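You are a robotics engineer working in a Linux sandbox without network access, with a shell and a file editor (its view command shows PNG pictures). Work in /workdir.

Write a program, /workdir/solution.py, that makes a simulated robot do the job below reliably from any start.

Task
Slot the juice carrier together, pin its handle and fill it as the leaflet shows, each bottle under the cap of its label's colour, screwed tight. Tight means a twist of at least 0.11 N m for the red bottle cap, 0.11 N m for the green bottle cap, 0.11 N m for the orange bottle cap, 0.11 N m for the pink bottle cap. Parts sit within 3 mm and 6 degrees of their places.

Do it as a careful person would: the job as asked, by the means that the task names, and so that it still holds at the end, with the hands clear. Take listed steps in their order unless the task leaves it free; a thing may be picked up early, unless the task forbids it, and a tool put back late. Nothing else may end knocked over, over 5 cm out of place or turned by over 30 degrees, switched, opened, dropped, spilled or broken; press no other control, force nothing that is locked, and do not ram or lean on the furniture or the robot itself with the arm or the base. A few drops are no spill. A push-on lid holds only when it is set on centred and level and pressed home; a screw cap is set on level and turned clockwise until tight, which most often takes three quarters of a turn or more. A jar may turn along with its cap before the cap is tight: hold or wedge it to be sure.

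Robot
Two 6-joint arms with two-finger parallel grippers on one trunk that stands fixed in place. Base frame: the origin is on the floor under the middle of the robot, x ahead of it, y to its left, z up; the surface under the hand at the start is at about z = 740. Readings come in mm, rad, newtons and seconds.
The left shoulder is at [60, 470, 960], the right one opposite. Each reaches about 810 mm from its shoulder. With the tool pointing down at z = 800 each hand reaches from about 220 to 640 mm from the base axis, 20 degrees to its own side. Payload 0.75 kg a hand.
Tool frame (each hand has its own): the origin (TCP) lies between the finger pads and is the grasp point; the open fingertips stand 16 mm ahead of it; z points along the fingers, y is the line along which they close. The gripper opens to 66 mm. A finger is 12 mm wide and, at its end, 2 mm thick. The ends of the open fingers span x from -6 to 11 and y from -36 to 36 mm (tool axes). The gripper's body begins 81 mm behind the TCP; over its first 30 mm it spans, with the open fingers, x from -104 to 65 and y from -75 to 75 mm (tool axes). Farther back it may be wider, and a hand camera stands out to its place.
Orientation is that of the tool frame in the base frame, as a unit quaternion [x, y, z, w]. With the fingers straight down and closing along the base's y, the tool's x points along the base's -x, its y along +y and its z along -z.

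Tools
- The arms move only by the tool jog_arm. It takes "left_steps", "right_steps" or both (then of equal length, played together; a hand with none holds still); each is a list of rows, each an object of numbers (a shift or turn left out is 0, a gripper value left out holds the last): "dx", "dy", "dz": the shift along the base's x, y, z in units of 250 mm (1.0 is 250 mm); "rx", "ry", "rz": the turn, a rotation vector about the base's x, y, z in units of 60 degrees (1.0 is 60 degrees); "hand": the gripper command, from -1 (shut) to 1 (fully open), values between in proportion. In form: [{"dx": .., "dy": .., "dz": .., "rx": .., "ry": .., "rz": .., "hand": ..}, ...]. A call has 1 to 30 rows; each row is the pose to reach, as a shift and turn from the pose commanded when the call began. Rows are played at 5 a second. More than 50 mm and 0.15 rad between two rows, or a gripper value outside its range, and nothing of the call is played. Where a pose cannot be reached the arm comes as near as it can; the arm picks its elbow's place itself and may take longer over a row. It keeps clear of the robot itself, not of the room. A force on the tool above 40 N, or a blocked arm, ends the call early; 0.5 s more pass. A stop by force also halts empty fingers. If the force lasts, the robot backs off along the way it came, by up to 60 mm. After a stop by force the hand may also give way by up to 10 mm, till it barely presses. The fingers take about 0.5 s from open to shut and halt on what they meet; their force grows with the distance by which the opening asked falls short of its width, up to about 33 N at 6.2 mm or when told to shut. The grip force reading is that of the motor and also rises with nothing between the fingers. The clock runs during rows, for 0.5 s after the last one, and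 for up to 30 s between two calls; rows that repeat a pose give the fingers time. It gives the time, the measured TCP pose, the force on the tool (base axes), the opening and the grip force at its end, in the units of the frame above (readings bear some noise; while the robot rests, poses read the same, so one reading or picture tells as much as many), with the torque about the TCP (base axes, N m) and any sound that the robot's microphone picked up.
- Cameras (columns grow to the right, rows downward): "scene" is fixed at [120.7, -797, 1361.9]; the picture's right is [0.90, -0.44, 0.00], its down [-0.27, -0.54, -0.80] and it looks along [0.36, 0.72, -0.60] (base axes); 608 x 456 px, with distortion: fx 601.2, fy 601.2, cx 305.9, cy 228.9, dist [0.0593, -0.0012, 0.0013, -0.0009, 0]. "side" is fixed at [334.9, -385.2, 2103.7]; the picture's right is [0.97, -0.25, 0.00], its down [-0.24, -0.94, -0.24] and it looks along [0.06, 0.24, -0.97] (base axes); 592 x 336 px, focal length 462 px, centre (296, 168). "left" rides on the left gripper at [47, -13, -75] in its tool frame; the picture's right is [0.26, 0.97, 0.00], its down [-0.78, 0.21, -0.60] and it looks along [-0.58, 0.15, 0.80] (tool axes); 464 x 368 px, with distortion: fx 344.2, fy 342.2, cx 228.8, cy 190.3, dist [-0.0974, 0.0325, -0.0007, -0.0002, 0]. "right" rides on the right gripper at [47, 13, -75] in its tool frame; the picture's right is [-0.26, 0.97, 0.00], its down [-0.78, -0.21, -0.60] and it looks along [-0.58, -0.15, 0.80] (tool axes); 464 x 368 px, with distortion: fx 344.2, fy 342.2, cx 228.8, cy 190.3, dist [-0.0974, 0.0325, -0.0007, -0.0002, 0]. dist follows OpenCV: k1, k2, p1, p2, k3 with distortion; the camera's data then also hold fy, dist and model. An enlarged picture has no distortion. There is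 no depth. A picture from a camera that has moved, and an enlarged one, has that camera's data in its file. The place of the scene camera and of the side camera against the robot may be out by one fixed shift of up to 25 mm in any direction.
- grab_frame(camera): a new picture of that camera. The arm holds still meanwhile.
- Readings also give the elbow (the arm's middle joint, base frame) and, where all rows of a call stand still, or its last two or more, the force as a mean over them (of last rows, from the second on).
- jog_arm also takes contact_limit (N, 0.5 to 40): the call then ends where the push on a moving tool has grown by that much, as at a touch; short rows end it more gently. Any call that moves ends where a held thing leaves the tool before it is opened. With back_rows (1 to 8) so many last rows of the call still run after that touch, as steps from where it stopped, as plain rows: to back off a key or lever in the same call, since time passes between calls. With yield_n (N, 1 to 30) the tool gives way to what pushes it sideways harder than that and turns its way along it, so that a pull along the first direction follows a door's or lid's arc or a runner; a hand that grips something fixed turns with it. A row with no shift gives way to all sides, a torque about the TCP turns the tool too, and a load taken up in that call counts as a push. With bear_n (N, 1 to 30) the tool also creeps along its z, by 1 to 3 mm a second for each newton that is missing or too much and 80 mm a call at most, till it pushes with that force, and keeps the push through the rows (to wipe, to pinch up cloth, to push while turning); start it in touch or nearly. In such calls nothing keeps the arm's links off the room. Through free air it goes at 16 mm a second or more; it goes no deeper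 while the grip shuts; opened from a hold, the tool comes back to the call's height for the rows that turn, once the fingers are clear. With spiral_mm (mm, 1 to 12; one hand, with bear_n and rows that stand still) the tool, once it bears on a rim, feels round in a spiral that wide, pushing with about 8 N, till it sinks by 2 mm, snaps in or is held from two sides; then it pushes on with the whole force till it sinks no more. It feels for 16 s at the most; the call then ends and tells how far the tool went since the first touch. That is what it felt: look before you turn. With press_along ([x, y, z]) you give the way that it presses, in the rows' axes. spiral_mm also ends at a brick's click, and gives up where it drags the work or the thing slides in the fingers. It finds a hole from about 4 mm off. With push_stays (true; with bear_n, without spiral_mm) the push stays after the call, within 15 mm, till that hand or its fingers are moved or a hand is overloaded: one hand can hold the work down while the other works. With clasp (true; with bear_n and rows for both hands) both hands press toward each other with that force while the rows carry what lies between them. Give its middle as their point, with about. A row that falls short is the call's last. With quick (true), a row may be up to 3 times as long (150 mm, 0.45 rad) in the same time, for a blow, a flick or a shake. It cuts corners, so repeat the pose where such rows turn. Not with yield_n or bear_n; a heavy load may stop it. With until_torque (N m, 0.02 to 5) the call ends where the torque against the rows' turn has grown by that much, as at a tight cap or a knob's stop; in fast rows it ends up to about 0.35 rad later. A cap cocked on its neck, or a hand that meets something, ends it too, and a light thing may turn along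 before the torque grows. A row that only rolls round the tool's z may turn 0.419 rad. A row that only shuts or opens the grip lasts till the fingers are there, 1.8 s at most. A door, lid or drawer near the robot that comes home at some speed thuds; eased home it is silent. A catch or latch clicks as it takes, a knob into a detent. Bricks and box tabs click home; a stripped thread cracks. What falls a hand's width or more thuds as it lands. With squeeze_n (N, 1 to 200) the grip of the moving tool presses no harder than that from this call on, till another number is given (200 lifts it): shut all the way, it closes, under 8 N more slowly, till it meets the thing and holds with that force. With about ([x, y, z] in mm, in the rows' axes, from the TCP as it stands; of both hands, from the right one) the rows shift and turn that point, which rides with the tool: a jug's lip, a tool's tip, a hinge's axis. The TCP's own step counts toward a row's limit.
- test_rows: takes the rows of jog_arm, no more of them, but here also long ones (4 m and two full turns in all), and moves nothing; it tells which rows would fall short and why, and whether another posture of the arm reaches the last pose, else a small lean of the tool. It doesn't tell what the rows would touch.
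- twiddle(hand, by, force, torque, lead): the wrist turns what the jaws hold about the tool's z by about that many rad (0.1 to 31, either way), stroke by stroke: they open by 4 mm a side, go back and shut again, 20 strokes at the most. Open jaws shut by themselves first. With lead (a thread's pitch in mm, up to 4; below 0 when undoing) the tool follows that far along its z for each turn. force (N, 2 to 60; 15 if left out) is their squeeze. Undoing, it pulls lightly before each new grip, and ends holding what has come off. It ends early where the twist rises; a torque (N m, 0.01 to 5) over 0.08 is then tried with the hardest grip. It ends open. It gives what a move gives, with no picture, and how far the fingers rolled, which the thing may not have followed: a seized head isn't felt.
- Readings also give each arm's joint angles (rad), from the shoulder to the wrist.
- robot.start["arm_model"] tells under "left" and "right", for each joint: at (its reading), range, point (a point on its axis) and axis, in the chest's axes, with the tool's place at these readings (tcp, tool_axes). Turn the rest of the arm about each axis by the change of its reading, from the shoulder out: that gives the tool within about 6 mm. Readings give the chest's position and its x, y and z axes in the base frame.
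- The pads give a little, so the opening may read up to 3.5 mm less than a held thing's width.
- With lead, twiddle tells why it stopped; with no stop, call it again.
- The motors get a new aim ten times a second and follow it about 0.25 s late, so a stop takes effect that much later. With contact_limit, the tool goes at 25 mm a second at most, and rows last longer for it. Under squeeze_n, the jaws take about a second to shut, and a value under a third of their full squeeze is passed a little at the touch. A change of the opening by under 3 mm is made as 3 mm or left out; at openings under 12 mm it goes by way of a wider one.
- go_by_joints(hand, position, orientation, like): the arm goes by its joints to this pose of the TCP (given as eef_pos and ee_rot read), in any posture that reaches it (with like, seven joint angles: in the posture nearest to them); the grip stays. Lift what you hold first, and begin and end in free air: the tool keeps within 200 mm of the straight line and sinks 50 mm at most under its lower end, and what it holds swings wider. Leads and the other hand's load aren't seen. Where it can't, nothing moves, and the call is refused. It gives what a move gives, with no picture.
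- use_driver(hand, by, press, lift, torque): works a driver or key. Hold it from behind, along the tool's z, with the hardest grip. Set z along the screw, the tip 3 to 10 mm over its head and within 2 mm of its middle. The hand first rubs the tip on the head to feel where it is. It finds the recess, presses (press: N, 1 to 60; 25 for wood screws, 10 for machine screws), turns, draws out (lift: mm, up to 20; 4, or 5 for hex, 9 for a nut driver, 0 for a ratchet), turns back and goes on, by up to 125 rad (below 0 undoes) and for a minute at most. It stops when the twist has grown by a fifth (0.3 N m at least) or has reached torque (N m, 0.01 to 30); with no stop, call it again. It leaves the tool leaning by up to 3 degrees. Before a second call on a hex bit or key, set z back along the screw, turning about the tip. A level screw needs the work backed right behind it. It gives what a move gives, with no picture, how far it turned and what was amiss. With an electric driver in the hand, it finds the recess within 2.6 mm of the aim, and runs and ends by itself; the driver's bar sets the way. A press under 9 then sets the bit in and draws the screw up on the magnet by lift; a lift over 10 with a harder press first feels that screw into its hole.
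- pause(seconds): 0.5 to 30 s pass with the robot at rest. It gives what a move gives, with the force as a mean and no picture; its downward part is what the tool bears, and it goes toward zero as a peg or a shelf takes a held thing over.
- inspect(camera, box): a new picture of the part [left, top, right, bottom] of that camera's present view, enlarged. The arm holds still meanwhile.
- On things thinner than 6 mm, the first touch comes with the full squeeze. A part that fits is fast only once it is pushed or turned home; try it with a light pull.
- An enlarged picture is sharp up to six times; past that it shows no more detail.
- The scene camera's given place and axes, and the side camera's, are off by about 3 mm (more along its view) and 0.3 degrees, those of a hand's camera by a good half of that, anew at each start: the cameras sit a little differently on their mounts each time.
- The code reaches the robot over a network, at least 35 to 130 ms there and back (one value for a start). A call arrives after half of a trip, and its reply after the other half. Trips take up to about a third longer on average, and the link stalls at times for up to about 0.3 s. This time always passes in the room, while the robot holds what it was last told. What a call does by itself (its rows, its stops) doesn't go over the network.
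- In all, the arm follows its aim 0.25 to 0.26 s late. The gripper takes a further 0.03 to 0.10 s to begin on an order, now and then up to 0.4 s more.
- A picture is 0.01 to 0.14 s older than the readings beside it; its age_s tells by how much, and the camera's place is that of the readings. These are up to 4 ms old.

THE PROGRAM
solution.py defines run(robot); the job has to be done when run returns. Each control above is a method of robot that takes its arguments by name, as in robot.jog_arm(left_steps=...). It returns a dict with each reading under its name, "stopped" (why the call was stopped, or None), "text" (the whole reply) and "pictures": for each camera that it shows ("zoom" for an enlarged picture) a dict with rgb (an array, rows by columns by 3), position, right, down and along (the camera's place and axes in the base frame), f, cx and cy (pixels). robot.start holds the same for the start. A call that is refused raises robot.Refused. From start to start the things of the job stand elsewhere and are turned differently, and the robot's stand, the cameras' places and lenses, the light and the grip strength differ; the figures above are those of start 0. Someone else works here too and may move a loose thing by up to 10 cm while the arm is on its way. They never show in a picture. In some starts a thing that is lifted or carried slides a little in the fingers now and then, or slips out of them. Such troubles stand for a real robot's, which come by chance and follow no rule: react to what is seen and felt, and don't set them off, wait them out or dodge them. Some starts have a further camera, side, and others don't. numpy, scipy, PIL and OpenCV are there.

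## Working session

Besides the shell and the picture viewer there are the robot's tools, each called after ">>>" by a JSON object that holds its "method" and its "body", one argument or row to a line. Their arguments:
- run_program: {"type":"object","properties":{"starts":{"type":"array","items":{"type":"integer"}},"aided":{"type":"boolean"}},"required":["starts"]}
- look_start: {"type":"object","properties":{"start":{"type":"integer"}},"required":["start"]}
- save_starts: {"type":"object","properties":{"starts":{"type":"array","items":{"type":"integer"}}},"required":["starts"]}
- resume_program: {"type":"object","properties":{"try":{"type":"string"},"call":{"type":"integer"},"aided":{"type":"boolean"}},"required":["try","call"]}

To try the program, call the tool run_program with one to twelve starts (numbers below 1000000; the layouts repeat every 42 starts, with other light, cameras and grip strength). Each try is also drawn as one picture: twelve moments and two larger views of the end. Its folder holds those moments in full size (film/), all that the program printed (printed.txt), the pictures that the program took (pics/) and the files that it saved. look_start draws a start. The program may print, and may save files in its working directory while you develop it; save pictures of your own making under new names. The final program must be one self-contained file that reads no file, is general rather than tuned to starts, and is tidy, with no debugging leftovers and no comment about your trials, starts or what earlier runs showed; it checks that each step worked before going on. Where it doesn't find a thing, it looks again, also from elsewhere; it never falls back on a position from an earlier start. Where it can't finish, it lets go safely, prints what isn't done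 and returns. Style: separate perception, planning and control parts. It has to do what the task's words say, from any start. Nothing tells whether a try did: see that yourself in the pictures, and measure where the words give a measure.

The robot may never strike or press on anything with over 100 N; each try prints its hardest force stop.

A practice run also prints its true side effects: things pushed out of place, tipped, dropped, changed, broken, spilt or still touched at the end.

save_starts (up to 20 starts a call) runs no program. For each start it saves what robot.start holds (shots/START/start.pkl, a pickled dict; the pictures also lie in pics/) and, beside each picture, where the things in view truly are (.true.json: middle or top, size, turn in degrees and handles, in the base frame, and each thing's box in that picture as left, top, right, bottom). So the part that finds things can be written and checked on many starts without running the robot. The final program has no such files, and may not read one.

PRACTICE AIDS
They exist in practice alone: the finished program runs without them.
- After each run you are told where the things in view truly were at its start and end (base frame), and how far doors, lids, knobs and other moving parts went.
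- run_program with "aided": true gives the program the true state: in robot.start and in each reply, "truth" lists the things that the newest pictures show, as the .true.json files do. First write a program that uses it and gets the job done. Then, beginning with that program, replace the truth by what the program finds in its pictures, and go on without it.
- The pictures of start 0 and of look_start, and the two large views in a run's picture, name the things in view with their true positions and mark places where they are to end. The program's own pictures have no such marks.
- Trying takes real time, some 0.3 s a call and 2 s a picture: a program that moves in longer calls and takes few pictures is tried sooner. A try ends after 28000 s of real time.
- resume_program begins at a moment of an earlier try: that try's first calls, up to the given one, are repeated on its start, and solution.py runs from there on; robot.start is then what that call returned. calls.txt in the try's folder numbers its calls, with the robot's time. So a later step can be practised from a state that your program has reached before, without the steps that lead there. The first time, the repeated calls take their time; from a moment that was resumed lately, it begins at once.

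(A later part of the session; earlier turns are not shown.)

```bash
cd /workdir && cat src/g_skills.py
```

```text
from f_control import *
# ======================================================================== skills

IN_HAND_DOUBT = {'cross': spread([2, .4, 2], [1.2, 2.5, .7]), 'side': spread([2, .4, 2], [1.2, 2.5, .7]),
                 'handle': spread([2, .4, 2], [1, 2, .7]), 'pin': spread([1.5, .4, 1.2], [1, 1.5, 1]),
                 'bottle': spread([1.5, .4, 2], [1.2, 3, 0]), 'cap': spread([1.5, .4, 1.5], [2, 3, 0])}
SEAT_DOUBT = {'pin': spread([2, .3, .3], [8, 1, .7]), 'bottle': spread([2, 2, .7], 0),
              'cap': spread([2.5, 2.5, 1.5], [2, 2, 0])}
TIGHT = .11             # N m that a cap has to take
WRING = .28             # N m at which a stroke is ended
SQUASH = .7             # how far a pressed cap and the fingertips give


def levelled(thing, T):
    """The pose of a thing that stands upright on what it stood on before."""
    return flat(*T[:2, 3], yaw_of(T), thing.T[2, 3])


class Worker:
    """Both arms and the cameras at work on a scene."""

    def __init__(self, robot):
        self.link, self.calibration = Link(robot), Calibration()
        self.arms = {side: Arm(self.link, side, self.calibration) for side in SIDES}
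        self.eyes = Eyes(self.link, self.arms, self.calibration)
        self.scene = None
        self.busy = None            # the arm that is over the table

    @property
    def chains(self):
        return self.calibration.chains

    def obstacles(self, arm):
        if self.scene:
            return self.scene.solids([arm.held])
        leaflet = SHAPES['leaflet'].hulls[0].corners * [1, 3, 1]
        return [block((150, 900), (-700, 700), (TABLE, TABLE + 145), 50), Hull.round(apply(flat(575, 0), leaflet), 50)]

    # -------------------------------------------------------------------- travel

    def go(self, arm, q):
        """Takes an arm to joint angles by a clear way, once the other one is at rest."""
        if self.busy not in (None, arm):
            self.retire()
        parts = gripper(arm.width) + ([h.moved(arm.in_hand) for h in arm.held.shape.hulls] if arm.held else [])
        corners = np.isfinite(q).all() and plan_route(arm.chain, arm.q, q, parts, self.obstacles(arm), arm.rest)
        if corners is None or corners is False:
            raise Trouble('there is no clear way for the hand')
        self.busy = arm
        stopped = corners and arm.travel(corners, 28 if arm.held else 42)
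        if stopped:
            raise Trouble(f'the {arm.side} arm was stopped on its way: {stopped}')

    def hover(self, arm, T, opening):
        """Takes the open hand to a pose."""
        if self.busy not in (None, arm):
            self.retire()
        near = self.busy and clearance(gripper(max(opening, arm.width)), arm.T, self.obstacles(arm)) < 4
        if not near:
            arm.grip(opening)
        self.go(arm, arm.chain.solve(T))
        if near:
            arm.grip(opening)

    def retire(self):
        """Folds the arm that is over the table back to its rest."""
        if self.busy:
            arm = self.busy
            self.go(arm, arm.rest)
            self.busy = None
            if not arm.in_step:
                arm.jump(arm.rest)

    def draw_back(self, arm, distance=APPROACH):
        """Pulls the empty hand back along its fingers, as far as the arm's reach allows."""
        start = arm.chain.tool(arm.target)
        for back, up in ((distance, 0), (distance * .7, 0), (distance * .3, distance * .5), (0, distance * .6)):
            T = shift(Z * up) @ start @ shift(0, 0, -back)
            if np.isfinite(arm.chain.solve(T)).all():
                arm.glide(between(start, T, .3), 4, free=False)
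                arm.glide(T, 12, free=False)
                return

    # -------------------------------------------------------------------- looking closely

    def views_of(self, arm, points, but=()):
        return [self.eyes.snap(arm.side)] + self.eyes.close_ups(points, self.scene.solids(but))

    def sight(self, arm, thing):
        """Looks at a thing from where the hand is; gives its pose as this arm sees it, or None."""
        others = self.scene.solids([thing])
        views = self.views_of(arm, thing.points(), [thing])
        fit = locate(views, thing, others)
        colour = colour_at(views, thing, fit.T, others) if thing.loose else 1
        dump(self, f'sight {thing}', views, [fit], [thing.T], colour=colour)  #dbg
        return fit.T if fit.match > MATCH[thing.kind] and colour > .3 else None

    def sight_load(self, arm, host, goal):
        """Looks at the held thing and the host that it is to go into; gives the host's pose as this arm sees it."""
        thing = arm.held
        T = arm.T @ arm.in_hand
        views = self.views_of(arm, np.vstack([thing.points(T), thing.points(goal)]), [thing, host])
        others = self.scene.solids([thing, host])

        def fitted(T, at):
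            fits = [Fit(thing.shape, T, IN_HAND_DOUBT[thing.kind])]
            if host:
                turns = [1, 1, 0] if host.kind in ROUND else [.3, .3, 1.2]
                fits.append(Fit(host.shape, at, spread([2.5, 2.5, 1.2], turns)))
            align(views, fits, others, 4)
            return fits

        fits = fitted(T, host and host.T)
        if fits[0].match < .88 or host and fits[1].match < MATCH[host.kind] + .15:
            pads = apply(inv(arm.in_hand), [PAD, 0, TIP - 6])
            slid = seek(views, thing.shape, T, [steps(8, 2), 0, steps(10, 2), 0, steps(.3, .04), 0],
                        others + (host.hulls() if host else []), pads)
            again = fitted(slid, host and locate(views, host, others + [h.moved(slid) for h in thing.shape.hulls]).T)
            note('again', *[f.match for f in fits + again], untwist(inv(T) @ again[0].T))  #dbg
            fits = [b if b.match > a.match + .06 else a for a, b in zip(fits, again)]
        dump(self, f'load {thing}', views, fits, [T] + ([host.T] if host else []))  #dbg
        if fits[0].match < .4:
            raise Trouble(f'the {thing} is not where it was in the hand')
        arm.in_hand = inv(arm.T) @ fits[0].T
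        if host and fits[1].match < MATCH[host.kind] - .05:
            raise Trouble(f'the {host} is not where it was')
        return fits[-1].T

    def seating(self, arm, thing):
        """Looks how a thing sits in the carrier.

        Gives the carrier's pose as this arm sees it, and the thing's pose against the carrier.
        """
        carrier = self.scene.carrier
        views = self.views_of(arm, thing.points(), [thing])
        others = self.scene.solids([thing, carrier])
        base = locate(views, carrier, others + thing.hulls())
        ways = {'pin': [steps(12, 1.5), 0, 0, steps(.3, .1), 0, 0], 'bottle': [steps(4, 2), steps(4, 2), 0, 0, 0, 0],
                'cap': [steps(8, 2), steps(8, 2), steps(4, 2), 0, 0, 0]}
        axes = ways.get(thing.kind, [0, 0, steps(14, 2) + 8, 0, steps(.09, .03), 0])
        T = seek(views, thing.shape, base.T @ inv(carrier.T) @ thing.T, axes,
                 others + [h.moved(base.T) for h in carrier.shape.hulls])
        fit = Fit(thing.shape, T, SEAT_DOUBT.get(thing.kind, spread(2, 2)))
        align(views, [fit, base], others, 2.5)
        dump(self, f'seat {thing}', views, [fit, base], [thing.T, carrier.T])  #dbg
        if base.match < MATCH['floor'] - .05:
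            raise Trouble('the carrier is not where it was')
        self.scene.move_carrier(levelled(carrier, base.T))
        if fit.match < MATCH[thing.kind] - .1:
            raise Trouble(f'the {thing} is not to be seen in the carrier')
        thing.T = carrier.T @ inv(base.T) @ fit.T
        return base.T, inv(base.T) @ fit.T

    # -------------------------------------------------------------------- taking and putting

    def close_in(self, arm, T):
        """Brings the open fingers down their own axis to a pose."""
        for back in (28, 16, 8, 3, 0):
            there = T @ shift(0, 0, -back)
            arm.glide(there, 6 if back > 10 else 3)
            if back == 16:
                arm.settle(there, 1.0, 2, T[:3, 2])
            if (there[:3, 3] - arm.T[:3, 3]) @ T[:3, 2] > 5:
                arm.glide(T @ shift(0, 0, -APPROACH), free=False)
                raise Trouble('the fingers met something on their way in')
        arm.settle(T, .9, 2)
        note('close_in miss', arm.miss(T) @ T[:3, :3])  #dbg

    def take(self, thing, plan):
        """Picks a thing up; False if it is no longer where it was."""
        arm = self.arms[plan.side]

        def tool(lean):
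            return thing.T @ plan.likeness @ leaning(thing.kind, lean) @ plan.grip

        self.hover(arm, tool(plan.lean) @ shift(0, 0, -APPROACH), plan.opening)
        seen = self.sight(arm, thing)
        if seen is None:
            return False
        stand, thing.T = levelled(thing, seen), seen
        self.close_in(arm, tool(plan.lean))
        if plan.lean and thing.kind in BOARDS:
            arm.glide(tool(plan.lean / 4), 5, opening=10)
        arm.grip(0)
        note('width', arm.width)  #dbg
        off = untwist(plan.grip @ inv(arm.T) @ thing.T @ plan.likeness)
        thing.T = stand @ plan.likeness
        if not arm.holds(thing.kind):
            arm.grip(plan.opening)
            self.draw_back(arm)
            raise Trouble(f'the fingers missed the {thing}')
        arm.held, arm.in_hand = thing, inv(plan.grip) @ twist(off * [1, 0, 1, 0, 1, 0])
        start = arm.chain.tool(arm.target)
        arm.glide(shift(Z * 12) @ start, 3, free=False)
        arm.glide(shift(Z * 25) @ start, 7)
        return True

    def advance(self, arm, way, mouth, stop, circle=0.0):
        """Moves the held thing along its way till it is there or held up; gives the distance that is left.

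        It may go in circles through the mouth, so as to find it.
        """
        outward = unit(way(1)[:3, 3] - way(0)[:3, 3])

        def left():
            return arm.miss(way(0)) @ outward

        distance = left()
        while distance > stop and left() - distance < 4:
            if circle and distance < mouth + 2.5:
                side = unit(np.cross(outward, Z if abs(outward[2]) < .7 else X))
                turns = [circle * min(1, k / 3, (22 - k) / 3) * rot(outward * k * .9) @ side for k in range(1, 23)]
                tools = [shift(off) @ way(d) for off, d in zip(turns, np.linspace(mouth, mouth - 5, len(turns)))]
                arm.follow(arm.chain.solve(np.array(tools)), False, exact=True)
                distance, circle = mouth - 5, 0
            else:
                distance = max(distance - (3 if distance > mouth - 6 else 5), stop)
                arm.glide(way(distance), 2, free=distance > mouth + 1.5)
            if distance > mouth - 6 or distance <= stop or left() - distance > 2: note('   adv', distance, left(), arm.miss(way(left())))  #dbg
        return left()

    def press(self, arm, force):
        """Pushes down with a force that grows and eases off again."""
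        for share in (.5, 1, 0):
            arm.follow([arm.target] * 2, False, -Z * force * share)

    def put(self, plan, berth, host):
        """Brings the held thing into its berth, which rides with a host or else is on the table."""
        arm = self.arms[plan.side]
        thing = arm.held
        place = inv(host.T) @ plan.goal if host else None
        goal = plan.goal

        def way(distance):
            return goal @ berth.offset(distance) @ plan.turn @ inv(arm.in_hand)

        def look():
            nonlocal goal
            seen = self.sight_load(arm, host, goal)
            if host:
                goal = seen @ place
                self.scene.move(host, levelled(host, seen))

        self.go(arm, arm.chain.solve(way(berth.distances[-1])))
        look()
        for attempt in range(5):
            if host or attempt:
                arm.glide(way(berth.mouth + 6), 5)
                look()
            arm.glide(way(berth.mouth + 4), 4)
            arm.settle(way(berth.mouth + 4), .7, 3, unit(way(1)[:3, 3] - way(0)[:3, 3]))
            circle = min(attempt + (thing.kind == 'pin'), 2) * 1.3 if host else 0
            left = self.advance(arm, way, berth.mouth, plan.short, circle)
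            if thing.kind == 'pin':
                look()
                off = (inv(goal) @ arm.T @ arm.in_hand)[:3, 3]
                note('pin off', off)  #dbg
                left = -off[0] - 1.5
            if left < plan.short + 4.5:
                break
            arm.glide(way(berth.mouth + 8), 4, free=False)
        else:
            raise Trouble(f'the {thing} does not go in')
        if not plan.short and thing.kind != 'pin':
            self.press(arm, 4)
        thing.T = goal @ plan.turn if host else levelled(thing, arm.T @ arm.in_hand)

    def let_go(self, arm):
        arm.grip(THICKNESS[arm.held.kind] + 6)
        arm.held = None
        self.draw_back(arm)

    # -------------------------------------------------------------------- pushing, squeezing, turning

    def tap(self, arm, path):
        """Presses a board down with the shut fingertips."""
        self.hover(arm, path[0], 0)
        arm.glide(path[1], 6)
        self.advance(arm, lambda distance: shift(0, 0, distance) @ path[2], 3, -12)
        self.press(arm, 8)
        arm.glide(path[0], 6, free=False)

    def squeeze(self, arm, pin, place, choice):
        """Pushes a pin home between the fingers, the far one on the back of the fork."""
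        def tool(span, above):
            return carrier @ squeezing(place, choice, FORK_Y - span / 2, above)

        carrier = self.scene.carrier.T
        self.hover(arm, tool(59, APPROACH), 66)
        carrier, at = self.seating(arm, pin)
        span = FORK_Y - at[1, 3] + PIN_HEAD / 2
        note('span', span)  #dbg
        through = PIN_HEAD + PIN_SHAFT
        if span > through + 3:
            self.close_in(arm, tool(span, -2))
            arm.glide(tool(through, -2), 2, free=False, opening=through - 5, squeeze_n=30)
            arm.grip(through - 5, 30)
            note('squeezed', arm.width)  #dbg
            span = arm.width
            arm.grip(span + 9)
        else:
            arm.grip(through + 9)
            self.close_in(arm, tool(through - 4, 4.5))
        above = 4.5
        for _ in range(4):
            arm.glide(tool(through - 4, above), 3)
            arm.settle(tool(through - 4, above), .8, 2)
            arm.grip(PIN_SPAN - 7, 30)
            span = arm.width
            note('squeezed', span, above, arm.miss(tool(through - 4, above)))  #dbg
            arm.grip(through + 7)
            if abs(span - PIN_SPAN) < 1.6:
                break
            above += 1.5 * np.sign(span - PIN_SPAN)
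        self.draw_back(arm)
        pin.T = self.scene.carrier.T @ place @ rolled(place, PIN_ROLL)

    def roll(self, arm, pin, place, path):
        """Takes a pin that is home by its head and rolls it square; the path is given against the carrier."""
        self.hover(arm, self.scene.carrier.T @ path[0], 24)
        carrier, at = self.seating(arm, pin)
        grip = inv(place @ rolled(place, PIN_ROLL)) @ path[2]
        roll = untwist(inv(place) @ at)[3] * np.sign(place[0, 3])
        note('roll', roll / DEG)  #dbg
        self.close_in(arm, carrier @ place @ rolled(place, np.clip(roll, 8 * DEG, 28 * DEG)) @ grip)
        arm.grip(0)
        note('width', arm.width)  #dbg
        arm.glide(carrier @ place @ rolled(place, DEG) @ grip, 8, free=False)
        arm.grip(20)
        self.draw_back(arm)
        pin.T = self.scene.carrier.T @ place

    def swing(self, arm, axis, grip, start, end, step=7 * DEG, **options):
        """Carries a grip round an upright axis from one yaw to another."""
        yaws = np.linspace(start, end, int(abs(end - start) / step) + 2)
        tools = np.array([flat(*axis[:2], yaw, axis[2]) @ grip for yaw in np.r_[yaws, end]])
        return arm.follow(arm.chain.solve(tools), **options)

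    def sight_cap(self, arm, plan, bottle, cap):
        """Looks at a cap from above it; gives the carrier's pose as this arm sees it, and the cap's pose in that."""
        above = flat(*cap.T[:2, 3], plan.start - plan.sweep / 2, cap.T[2, 3]) @ plan.rim @ shift(0, 0, -APPROACH)
        self.hover(arm, above, RIM_OPENING + 3)
        carrier, at = self.seating(arm, cap)
        bottle.T[:2, 3] = cap.T[:2, 3]
        return carrier, at

    def grip_cap(self, arm):
        arm.grip(0)
        if not arm.holds('cap'):
            arm.grip(RIM_OPENING)
            raise Trouble('the fingers missed the cap')

    def run_down(self, arm, plan, axis, turn):
        """Turns a cap by its rim, stroke by stroke, pressing the bottle on its floor; gives where the cap is then."""
        start, end, lowest = plan.start, plan.start - plan.sweep, axis[2] - 3.5
        self.close_in(arm, flat(*axis[:2], (start + end) / 2, axis[2]) @ plan.rim)
        for stroke in range(round(turn / plan.sweep)):
            self.swing(arm, axis, plan.rim, end if stroke else (start + end) / 2, start)
            self.grip_cap(arm)
            self.swing(arm, axis, plan.rim, start, end, free=False, push=-Z * 9)
            arm.follow([arm.target] * 2, False)
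            arm.grip(RIM_OPENING)
            axis = np.r_[axis[:2], max(axis[2] - THREAD * plan.sweep, lowest)]
            spy_cap(self, arm, f'rim {stroke}')  #dbg
        self.swing(arm, axis, plan.rim, end, (start + end) / 2)
        return axis

    def nudge(self, arm, by):
        """Takes the cap between the fingers and sets its bottle down a little way off."""
        start = arm.chain.tool(arm.target)
        self.grip_cap(arm)
        arm.glide(shift(Z * 4) @ start, 2, free=False)
        there = shift(*by[:2], 0) @ start
        arm.glide(shift(Z * 4) @ there, 2)
        arm.settle(shift(Z * 4) @ there, .6, 2, Z)
        arm.glide(there, 1.5, free=False)
        arm.grip(RIM_OPENING)
        self.draw_back(arm)
        spy_cap(self, arm, f'nudged {by}')  #dbg

    def wring(self, arm, plan, axis, push):
        """One stroke with the fingertips pressed on a cap's top, which pins the bottle to its floor.

        Gives the height of the cap and the twist (N m) that the wrist met.
        """
        sweep = min(plan.sweep, 36 * DEG)
        start = plan.start - (plan.sweep - sweep) / 2

        def tool(yaw, up=0):
            return flat(*axis[:2], yaw, axis[2] + up) @ plan.top

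        arm.glide(tool(start + 5 * DEG, 7), 12)
        arm.glide(tool(start, 4), 4)
        arm.settle(tool(start, 4), .8, 2, Z)
        idle = arm.twist
        arm.glide(tool(start), 2, free=False)
        if arm.follow([arm.target] * 7, False, np.outer([.2, .4, .6, .8, .9, 1, 1], push)):
            arm.glide(tool(start, 7), 3)
            return None
        height = axis[2] + arm.miss(tool(start))[2]
        stopped = self.swing(arm, axis, plan.top, start, start - sweep, 3 * DEG, free=False, push=push, exact=True,
                             until_torque=WRING)
        met = WRING if stopped and 'torque' in stopped else idle - arm.twist
        note('   wring', height, idle, met, stopped and stopped[:50], arm.miss(tool(start - sweep)), np.array(self.link.readings[arm.side + '_ft_force']))  #dbg
        arm.glide(tool(yaw_of(arm.T @ inv(plan.top)), 7), 2.5, free=False)
        return height, met

    def tighten(self, arm, plan, bottle, cap, towards):
        """Wrings a cap till it sinks no more and resists; tells whether it came to that."""
        arm.grip(TOP_OPENING)
        force, level, heights, twists = 18.0, None, [], []
        for _ in range(22):
            seen = self.sight(arm, cap)
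            if seen is None:
                raise Trouble(f'the {cap} is not on its bottle')
            cap.T[:2, 3] = bottle.T[:2, 3] = seen[:2, 3]
            level = level or seen[2, 3]
            result = self.wring(arm, plan, np.r_[seen[:2, 3], level], (.2 * towards - Z) * force)
            spy_cap(self, arm, f'top {force} {level:.1f}')  #dbg
            if result is None:
                force -= 2
                continue
            heights.append(result[0])
            twists.append(result[1])
            level += np.clip(result[0] + SQUASH - level, -1.5, 1.5)
            sunk = np.mean(heights[-6:-3]) - np.mean(heights[-3:]) if len(heights) > 5 else np.inf
            if sunk < .4 and max(twists[-4:]) > TIGHT + .05:
                break
        else:
            sunk = np.inf
        self.draw_back(arm, 30)
        return sunk < np.inf

    def drag(self, plan, by_handle):
        """Slides the carrier over the table."""
        arm, carrier = self.arms[plan.side], self.scene.carrier
        opening = 20 if by_handle else 38
        self.hover(arm, carrier.T @ plan.grip @ shift(0, 0, -APPROACH), opening)
        seen = self.sight(arm, carrier)
        if seen is None:
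            return False
        self.close_in(arm, seen @ plan.grip)
        arm.grip(0)
        note('width', arm.width)  #dbg
        hold = inv(levelled(carrier, seen)) @ arm.T
        stopped = arm.follow(arm.chain.solve(np.concatenate([plan.sites[1:], plan.sites[-1:]]) @ hold), False)
        note('drag', stopped, untwist(inv(plan.sites[-1] @ hold) @ arm.T))  #dbg
        self.scene.move_carrier(levelled(carrier, arm.T @ inv(hold)))
        arm.grip(opening)
        self.draw_back(arm)
        seen = self.sight(arm, carrier)
        if seen is not None:
            self.scene.move_carrier(levelled(carrier, seen))
        return seen is not None
```

```bash
cd /workdir && cat src/h_job.py; cat src/z_dev.py; cat build.py
```

```text
from g_skills import *
# ======================================================================== the job

SURVEY = {'left': [(470, 330, .1, .25, 430), (590, 120, .45, .35, 450), (420, 20, .75, .2, 430), (270, 150, .9, 0, 400)],
          'right': [(400, 430, 0, .2, 430), (610, 320, .2, .35, 450), (560, 100, .5, .3, 450), (390, 60, .8, .15, 430),
                    (270, 220, .8, 0, 400)]}
LOOSE = [('bottle', colour) for colour in CELLS] + [('cap', colour) for colour in CELLS] + [('pin', None)] * 2


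class Job(Worker):
    """The steps of the leaflet, each one checked."""

    def steps(self):
        """What is to be done, in order: (description, method, arguments)."""
        steps = [('finding the things', self.survey), ('bringing the floor within reach', self.prepare_building)]
        for k, (kind, place) in enumerate(BOARD_PLACES):
            steps.append((f'slotting in board {k + 1} ({kind})', self.fit_board, kind, place))
        for k, place in enumerate(PIN_PLACES):
            steps.append((f'bringing the hole for pin {k + 1} within reach', self.prepare_pin, place))
            steps.append((f'pushing pin {k + 1} home', self.fit_pin, place))
        steps.append(('bringing the cells within reach', self.prepare_filling))
        steps += [(f'standing the {colour} bottle in its cell', self.fit_bottle, colour) for colour in CELLS]
        steps += [(f'screwing the {colour} cap tight', self.fit_cap, colour) for colour in CELLS]
        return steps

    # -------------------------------------------------------------------- getting to know the scene

    def sight_floor(self, view):
        """Adds what a view shows of the bare floor to the calibration; tells whether it showed."""
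        shape, T = SHAPES['floor'], flat(*self.calibration.places[-1])
        for rough in (False, True)[self.calibration.count(view.camera) < 3:]:
            if rough:
                T = find_floor([view], around(T, 110), yaw_of(T) + steps(.25, .08))
                if T is None:
                    return False
                T = seek([view], shape, T, [steps(24, 4), steps(24, 4), 0, 0, 0, steps(.16, .04)])
            T = seek([view], shape, T, [steps(7.5, 1.5), steps(7.5, 1.5), steps(4, 4), 0, 0, steps(.03, .015)])
            fit = Fit(shape, T, spread(10, 3))
            view.doubt = spread(0, 0)
            align([view], [fit], reach=4)
            if fit.match > .5:
                self.calibration.add(view, fit)
                misses = self.calibration.solve()
                note('calib', view.camera, rough, fit.match, misses[-1], self.calibration.places[-1])  #dbg
                return True
        dump(self, 'nofloor', [view], [fit], [T])  #dbg
        return False

    def tour(self, arm, postures):
        """Pictures from the hand's camera at each of the postures, the nearest one first."""
        postures = [q for q in postures if np.isfinite(q).all()]
        while postures:
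            self.go(arm, postures.pop(np.argmin([np.abs(q - arm.q).max() for q in postures])))
            yield self.eyes.snap(arm.side)

    def survey_postures(self, arm):
        s = SIDES[arm.side]
        return [arm.chain.solve(arm.chain.looking_at(np.array([x, -s * y, TABLE + 10]), azimuth * s, tilt, distance))
                for x, y, azimuth, tilt, distance in SURVEY[arm.side]]

    def survey(self):
        """Calibrates arms and cameras on the carrier's floor and finds all things."""
        eyes = [view.given[:3, 3] for view in self.eyes.wide.values()]
        for arm in self.arms.values():
            arm.rest = plan_rest(arm.chain, eyes)
            arm.jump(arm.rest)
        views = self.eyes.overview()
        for arm in self.arms.values():
            views += self.tour(arm, self.survey_postures(arm))
        floor = find_floor(views)
        if floor is None:
            raise Trouble('the floor of the carrier is not to be seen')
        self.calibration.places = [np.r_[floor[:2, 3], yaw_of(floor)]]
        closer = []
        for arm in reversed(self.arms.values()):
            for view in self.tour(arm, plan_calibration(arm.chain, np.r_[floor[:2, 3], TABLE + DECK], 8)):
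                self.sight_floor(view)
                closer.append(view)
            if self.calibration.count(arm.side) < 4:
                raise Trouble(f'the {arm.side} hand could not be calibrated')
        self.retire()
        floor = flat(*self.calibration.places[-1])
        for view in self.eyes.close_ups(apply(floor, SHAPES['floor'].corners), margin=35):
            self.sight_floor(view)
        self.eyes.wide = {camera: view for camera, view in self.eyes.wide.items() if self.calibration.count(camera)}
        views = [self.eyes.place(view) for view in views if self.calibration.count(view.camera)]
        self.scene = self.take_stock(views, [self.eyes.place(view) for view in closer])

    def take_stock(self, views, closer):
        things = [Thing('floor', flat(*self.calibration.places[-1]))]
        rack = find_rack(views + closer, solids(things))
        if not rack:
            raise Trouble('the rack of boards is not to be seen')
        things += rack
        things += filter(None, [find_leaflet(views, solids(things))])
        views = views + closer
        for kind, colour in LOOSE:
            thing, sure = find_loose(views, kind, colour, solids(things))
            note('found', thing, sure, thing and thing.T[:2, 3])  #dbg
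            if sure < .3:
                raise Trouble(f'a {kind} is not to be seen')
            things.append(thing)
        label = label_side(views, things[0].T, solids(things))
        note('label', label)  #dbg
        if label < 0:
            things[0].T = things[0].T @ spin(Z * np.pi)
        front, left = find_table(views, things)
        things += find_strangers(views, things) + [Thing('stand', flat(0, 0))]
        dump(self, 'stock', views[:2], [Fit(t.shape, t.T, spread(0, 0)) for t in things], [])  #dbg
        return Scene(things, front, left)

    def searches(self, point):
        """More and more pictures of the table round a point, and at last of all of it, each with its area."""
        self.retire()
        point, others = np.r_[point[:2], TABLE + 10], self.obstacles(self.arms['right'])
        area, points = around(shift(point), 130), point + np.vstack([ring(r, 0) for r in (50, 110)])
        yield self.eyes.overview() + self.eyes.close_ups(points, margin=30), area
        sights = []
        for arm in sorted(self.arms.values(), key=lambda arm: np.linalg.norm(arm.chain.shoulder - point)) * 2:
            T = plan_view(arm.chain, point, points, 110, others, sights)
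            if T is not None:
                self.go(arm, arm.chain.solve(T))
                sights.append(unit(point - (T @ arm.chain.mount)[:3, 3]))
                yield [self.eyes.snap(arm.side)], area
        for arm in self.arms.values():
            yield list(self.tour(arm, self.survey_postures(arm))), WORK_AREA

    def relocate(self, thing):
        """Looks for a thing that is not where it was."""
        others, views = self.scene.solids([thing] + self.scene.cargo * (thing is self.scene.carrier)), []
        for more, area in self.searches(thing.T[:3, 3]):
            views += more
            if thing.loose:
                found, sure = find_loose(views, thing.kind, thing.colour, others, area)
                T = found.T if sure > .42 else None
            else:
                fit = locate(views, thing, others, (4.5, 16, 120) if thing is self.scene.carrier else (4.5, 16))
                T, sure = levelled(thing, fit.T) if fit.match > MATCH[thing.kind] else None, fit.match
            dump(self, f'relocate {thing}', more[:3], [] if T is None else [Fit(thing.shape, T, spread(0, 0))], [thing.T], sure=sure)  #dbg
            if T is not None:
                self.scene.move(thing, T)
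                return
        raise Trouble(f'the {thing} is nowhere to be seen')

    def refresh(self):
        """Makes sure by the fixed cameras that the loose things still stand where they stood."""
        views = self.eyes.overview()
        for thing in self.scene.loose([arm.held for arm in self.arms.values()]):
            others = self.scene.solids([thing])
            clear = [view for view in views if view.sees(thing.points(), others).mean() > .85]
            if clear and colour_at(clear, thing, thing.T, others) < .15:
                note('moved?', thing, [v.camera for v in clear])  #dbg
                self.relocate(thing)

    # -------------------------------------------------------------------- moving things

    def park(self, thing, takers=tuple(SIDES), keep_out=(), grip=None, depth=0):
        """Sets a loose thing aside, where one of the takers can fetch it."""
        def berth():
            found = plan_parking(self.scene, self.chains, thing, takers, keep_out, grip)
            if not found:
                raise Trouble(f'there is no room to set the {thing} down')
            return found

        self.let_go(self.transfer(thing, berth, None, keep_out, depth + 1))

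    def transfer(self, thing, berth_of, host, keep_out=(), depth=0):
        """Brings a thing to its berth, clearing the way or changing hands if need be; gives the arm that holds it."""
        for _ in range(7):
            berth = berth_of()
            plan = plan_transfer(self.scene, self.chains, thing, berth)
            note('plan', thing, plan and (plan.side, plan.cost, lean_of(plan.grip @ DOWN) / DEG, plan.opening, plan.short, plan.blockers))  #dbg
            if plan is None:
                takers = takers_of(self.scene, self.chains, thing, berth)
                if not (takers and thing.loose) or depth:
                    raise OutOfReach(f'the place for the {thing} is out of reach')
                self.park(thing, takers, grip=berth.grips and berth.grips[0][0])
            elif plan.blockers and depth < 2:
                swept = [h.moved(plan.goal) for h in thing.shape.hulls]
                self.park(plan.blockers[0], keep_out=list(keep_out) + swept, depth=depth)
            elif self.take(thing, plan):
                self.put(plan, berth, host)
                return self.arms[plan.side]
            else:
                self.relocate(thing)
        raise Trouble(f'no way was found to move the {thing}')

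    def reach(self, paths, widths, costs, but):
        """Chooses among ways to work at the carrier and clears the chosen one; gives the arm and the choice."""
        for _ in range(5):
            plan = plan_reach(self.scene, self.chains, paths, widths, costs, but)
            note('reach', plan)  #dbg
            if plan is None:
                break
            if not plan.blockers:
                return self.arms[plan.side], plan.choice
            self.park(plan.blockers[0], keep_out=[h.moved(paths[plan.choice, -1]) for h in gripper(max(widths))])
        raise OutOfReach(f'the {but[0]} cannot be reached')

    def move_carrier(self, now, later, by_handle=True, must=False):
        """Slides the carrier to where the coming steps are within reach, if that is worth it or must be."""
        scene, margin = self.scene, 25 if by_handle else 45

        def at(site, mm, degrees):
            return gap(site, scene.carrier.T) < mm and abs(yaw_of(inv(site) @ scene.carrier.T)) < degrees * DEG

        ranking = [entry for entry in rank_sites(scene, self.chains, now, later, margin)
                   if not (must and at(entry[0], 25, 10))]
        for site, cost in ranking[:12]:
            note('site', site[:2, 3], yaw_of(site) / DEG, cost, 'from', scene.carrier.T[:2, 3], yaw_of(scene.carrier.T) / DEG)  #dbg
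            for _ in range(10):
                within = all(np.isfinite(job_cost(scene, self.chains, scene.carrier.T[None], job)) for job in now)
                if at(site, 8, 5) and within:
                    return
                plan = None if at(site, 2, 1) else plan_drag(scene, self.chains, site, by_handle, margin)
                note('drag plan', plan and (plan.side, plan.cost, len(plan.sites), plan.blockers))  #dbg
                if plan is None:
                    break
                if plan.blockers:
                    swept = [hull.moved(T) for T in [*plan.sites[::3], site] for hull in footprint(12)]
                    self.park(plan.blockers[0], keep_out=swept)
                elif not self.drag(plan, by_handle):
                    self.relocate(scene.carrier)
        raise Trouble('the carrier cannot be brought within reach')

    # -------------------------------------------------------------------- the steps of the leaflet

    def cell_jobs(self):
        return [cell_options(self.chains, place, [t for t in self.scene.things if t.colour == colour])
                for colour, place in CELLS.items()]

    def prepare_building(self, must=False):
        """Brings the floor to where the boards that are still in the rack can be slotted in."""
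        scene = Scene([t for t in self.scene.things if not t.loose], self.scene.front, self.scene.left)
        boards, jobs = [thing for thing in scene.things if thing.kind in BOARDS], []
        for board, (_, place) in zip(boards, BOARD_PLACES[-len(boards):]):
            jobs.append(board_options(scene, self.chains, board, place))
            scene.things.remove(board)
        self.move_carrier(jobs, [pin_options(place) for place in PIN_PLACES] + [self.cell_jobs()], False, must)

    def prepare_pin(self, place, must=False):
        later = [pin_options(PIN_PLACES[1])] * int(place[0, 3] < 0) + [self.cell_jobs()]
        self.move_carrier(pin_options(place), later, must=must)

    def prepare_filling(self, must=False):
        self.move_carrier(self.cell_jobs(), [], must=must)

    def bring(self, part, place):
        """Takes a part to the carrier, unless it is there already."""
        carrier = self.scene.carrier
        if part not in self.scene.cargo:
            self.refresh()
            arm = self.transfer(part, lambda: berth_for(part.kind, carrier.T, place), carrier)
            self.scene.load(part)
            self.let_go(arm)

    def misfit(self, part, place):
        """Looks at a part in the carrier; gives its twist from its place."""
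        if not self.busy:
            self.watch(part)
        at = self.seating(self.busy, part)[1]
        off = min((untwist(inv(place @ turn) @ at) for turn in likenesses(part.kind)), key=lambda x: abs(x[5]))
        note('MISFIT', part, off)  #dbg
        return off

    def watch(self, thing):
        """Brings a hand's camera to where it sees a thing."""
        points = thing.points()
        for arm in sorted(self.arms.values(), key=lambda arm: np.linalg.norm(arm.chain.shoulder - points[0])):
            T = plan_view(arm.chain, points.mean(0), points, 50, self.scene.solids([thing]))
            if T is not None:
                return self.go(arm, arm.chain.solve(T))
        raise Trouble(f'there is no view of the {thing}')

    def fit_board(self, kind, place):
        board = self.scene.first(kind)
        self.bring(board, place)
        for _ in range(4):
            off = self.misfit(board, place)
            if np.linalg.norm(off[:3]) < 2.2 and np.linalg.norm(off[3:]) < 3.5 * DEG:
                return self.scene.build_in(board, place)
            paths, costs = tap_paths(board)
            arm, choice = self.reach(paths, (0, 0, 0), costs, [board])
            self.tap(arm, paths[choice])
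        raise Trouble(f'the {kind} board does not sit in its place')

    def fit_pin(self, place):
        scene = self.scene
        berth = berth_for('pin', scene.carrier.T, place)

        def cost(pin):
            plan = pin.loose and plan_transfer(scene, self.chains, pin, berth)
            return plan.cost if plan else np.inf if pin.loose else -1

        pin = min((thing for thing in scene.things if thing.kind == 'pin'), key=cost)
        self.bring(pin, place)
        for _ in range(5):
            off = self.misfit(pin, place)
            if off[0] < -1.8:
                paths, widths, costs = squeeze_paths(place)
                arm, choice = self.reach(scene.carrier.T @ paths, widths, costs, [pin])
                self.squeeze(arm, pin, place, choice)
            elif abs(off[3]) > 4 * DEG:
                paths, widths, costs = square_paths(place)
                arm, choice = self.reach(scene.carrier.T @ paths, widths, costs, [pin])
                self.roll(arm, pin, place, paths[choice])
            else:
                return scene.build_in(pin, place)
        raise Trouble('the pin does not sit in its place')

    def fit_bottle(self, colour):
        bottle = self.scene.first('bottle', colour)
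        self.bring(bottle, CELLS[colour])
        off = self.misfit(bottle, CELLS[colour])
        if np.abs(off[:2]).max() > 6 or abs(off[2]) > 3:
            raise Trouble(f'the {bottle} does not stand in its cell')
        bottle.T = self.scene.carrier.T @ CELLS[colour] @ shift(*off[:2], 0)

    def fit_cap(self, colour):
        bottle, cap = self.scene.first('bottle', colour), self.scene.first('cap', colour)
        if cap not in self.scene.cargo:
            self.refresh()
            arm = self.transfer(cap, lambda: berth_for('cap', bottle.T, shift(0, 0, CAP_SET)), bottle)
            self.scene.load(cap)
            self.let_go(arm)
        plan = plan_strokes(self.scene, self.chains, bottle, cap)
        if plan is None:
            raise OutOfReach(f'the {cap} cannot be turned')
        note('strokes', plan.side, plan.cost, lean_of(plan.rim @ DOWN) / DEG, plan.sweep / DEG)  #dbg
        DEV['colour'] = colour  #dbg
        arm, cell = self.arms[plan.side], CELLS[colour][:3, 3]
        carrier, at = self.sight_cap(arm, plan, bottle, cap)
        note('cap at', untwist(inv(CELLS[colour] @ shift(0, 0, CAP_DOWN)) @ at))  #dbg
        spy_cap(self, arm, 'set')  #dbg
        axis = self.run_down(arm, plan, (carrier @ at)[:3, 3], 560 * DEG)
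        outward = np.sign(cell) * [1, 1, 0]
        corner = apply(carrier, cell + 4 * outward)
        self.nudge(arm, corner - axis)
        cap.T = flat(*corner[:2], 0, axis[2])
        tight = self.tighten(arm, plan, bottle, cap, unit(carrier[:3, :3] @ outward))
        note('TIGHT', tight)  #dbg
        for _ in range(4):
            carrier, at = self.sight_cap(arm, plan, bottle, cap)
            note('cap at', untwist(inv(CELLS[colour] @ shift(0, 0, CAP_DOWN)) @ at))  #dbg
            off = cell - at[:3, 3]
            if np.linalg.norm(off[:2]) < 1.4:
                break
            axis = (carrier @ at)[:3, 3]
            self.close_in(arm, flat(*axis[:2], plan.start - plan.sweep / 2, axis[2]) @ plan.rim)
            self.nudge(arm, carrier[:3, :3] @ off)
            cap.T = self.scene.carrier.T @ shift(*cell[:2], at[2, 3])


def run(robot):
    job = Job(robot)
    for description, step, *arguments in job.steps():
        step(*arguments)
from h_job import *
import pickle,sys,types,time,io,base64,zlib,traceback
np.set_printoptions(precision=1,suppress=True,linewidth=250)
DEV={'n':0,'k':0,'t':0,'truth':{}}
def fmt(a):
    if isinstance(a,np.ndarray) and a.shape==(6,): return '[%.1f %.1f %.1f | %.1f %.1f %.1f]'%(*a[:3],*(a[3:]/DEG))
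    if isinstance(a,(float,np.floating)): return '%.2f'%a
    if isinstance(a,tuple): return '('+' '.join(map(fmt,a))+')'
    return str(a)
def note(*a): log(*map(fmt,a))
def log(*a,**k):
    with open('log.txt','a') as f: print(*a,file=f)
def dump(job,tag,views,fits,before,**kw):
    DEV['k']+=1;ims=[]
    note('#%d c%d'%(DEV['k'],DEV['n']),tag,'+'.join(v.camera for v in views),*[x for f,b in zip(fits,before) for x in ('m%.2f/%d'%(f.match,f.count),untwist(inv(b)@f.T),'sd',np.sqrt(np.diag(f.covariance))[:3])],*[x for k,v in kw.items() for x in (k,v)])
    for v in views:
        im=np.ascontiguousarray(v.rgb[:,:,::-1]);im=cv2.resize(im,None,fx=640/im.shape[1],fy=640/im.shape[1],interpolation=cv2.INTER_CUBIC);k=640/v.rgb.shape[1];im=(255*(im/255)**.75).astype(np.uint8)
        for i,f in enumerate(fits):
            m=v.marks(f.shape,f.T,[h.moved(g.T) for g in fits if g is not f for h in g.shape.hulls])
            for u in v.pixels(apply(f.T,m[:,:3])): cv2.circle(im,tuple(np.round((u+.5)*k-.5).astype(int).tolist()),1,[(0,255,0),(255,255,0),(255,0,255)][i%3],-1)
        ims.append(np.pad(im,((0,max(0,510-len(im))),(0,0),(0,0)))[:510])
    cv2.imwrite('d%03d.jpg'%DEV['k'],np.hstack(ims),[1,88])
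FRUIT={'red':'pomegranate','green':'apple','orange':'orange juice','pink':'raspberry'}
def spy_cap(job,arm,tag):
    if not DEV['truth']: return
    if not any(k in tag for k in ('rim 0','rim 1 ','rim 2','rim 3','rim 4','rim 5','rim 6')): job.link.picture('scene')
    else: return
    tr=lambda name: ([v for k,v in DEV['truth'].items() if name in k]+[None])[0]
    c,b,f=tr(DEV['colour']+' bottle cap'),tr(FRUIT[DEV['colour']]),tr('floor');C=flat(*f['centre'][:2],f['yaw']*DEG)
    o=apply(inv(C),b['centre'])[:2];o=np.abs(o)-26
    note('  TRUE',tag,'| off',o,'byaw',b['yaw'],b['tilt'],*(('cap z',c['centre'][2],c['tilt'],'yaw',c['yaw'],'rel',wrap(c['yaw']-b['yaw'],360)) if c else ()))
class Spy:
    def __init__(s,r): s.r=r;s.start=r.start;s.Refused=r.Refused
    def __getattr__(s,name):
        def call(**kw):
            DEV['n']+=1;r=getattr(s.r,name)(**kw);DEV['t']=r.get('time_s',DEV['t'])
            if name not in('grab_frame','inspect'):
                extra=[l for l in r['text'].split('\n') if l and not l.startswith(('left_','right_','chest','time_s','left joints','right joints','stops so'))]
                if extra or r['stopped']: log('   !c%d'%DEV['n'],name,r['stopped'],extra)
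            for t in r.get('truth') or []: DEV['truth'][t['name']]=t
            return r
        return call
class Pk(pickle.Pickler):
    def persistent_id(s,o):
        if isinstance(o,type) and globals().get(o.__name__) is o: return ('g',o.__name__)
        if isinstance(o,Spy): return ('r',)
        for k,v in SHAPES.items():
            if o is v: return ('s',k)
    def reducer_override(s,o):
        if type(o).__name__ in('View',):
            d=dict(o.__dict__,_directions=None,_hsv=None,_colours={},image=None,blockers=[]);return object.__new__,(type(o),),d
        return NotImplemented
class Un(pickle.Unpickler):
    def persistent_load(s,p): return globals()[p[1]] if p[0]=='g' else SHAPES[p[1]] if p[0]=='s' else DEV['spy']
def save(job,k):
    r=job.link.readings;job.link.readings={a:b for a,b in r.items() if a not in('pictures','arm_model')}
    f=io.BytesIO();Pk(f).dump((job,k,DEV['n'],DEV['k']));open('ck%02d.bin'%k,'wb').write(zlib.compress(f.getvalue()));job.link.readings=r
def restore(b,spy=None):
    DEV['spy']=spy;return Un(io.BytesIO(zlib.decompress(b))).load()
def run(robot):
    spy=Spy(robot);first=0
    if CHECKPOINT: job,first,DEV['n'],DEV['k']=restore(base64.b64decode(CHECKPOINT),spy);job.scene.__dict__.setdefault('right',-420)
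    else: job=Job(spy)
    t0=time.time()
    if 'experiment' in globals(): return experiment(job)
    for k,(description,step,*arguments) in enumerate(job.steps()):
        if k<first: continue
        if k>=LAST: break
        if k>first: save(job,k)
        log('== step',k,description,'call',DEV['n'],'t',DEV['t'],'real %.0f'%(time.time()-t0),flush=True)
        try: step(*arguments)
        except Exception: log(traceback.format_exc());print('FAILED',description,traceback.format_exc().split('\n')[-2]);save(job,99);break
    else: k+=1
    save(job,k if k==LAST or k==len(job.steps()) else 98);print('== end call',DEV['n'],'t',DEV['t'],'real %.0f'%(time.time()-t0))
"""build.py final | dev [last] [checkpoint file]"""
import sys,glob,base64,re
mode=sys.argv[1];out=''
for f in sorted(glob.glob('/workdir/src/*.py')):
    if 'z_dev' in f and mode=='final': continue
    L=open(f).read().split('\n')
    if L[0].startswith('from ') and L[0].endswith('import *'): L=['','']+L[1:]
    if mode=='final': L=[l for l in L if not l.endswith('#dbg')]
    out+='\n'.join(L).rstrip('\n')+'\n'
if mode!='final':
    out+='LAST=%s\nCHECKPOINT=%r\n'%(sys.argv[2] if len(sys.argv)>2 else 99,base64.b64encode(open(sys.argv[3],'rb').read()).decode() if len(sys.argv)>3 and sys.argv[3] else '')
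if len(sys.argv)>4: out+=open(sys.argv[4]).read()
open('/workdir/solution.py','w').write(out);compile(out,'s','exec')
if len(sys.argv)>3 and sys.argv[3]:
    sys.path[:0]=['/workdir/src'];import z_dev;print('step, call:',z_dev.restore(open(sys.argv[3],'rb').read())[1:3])
```

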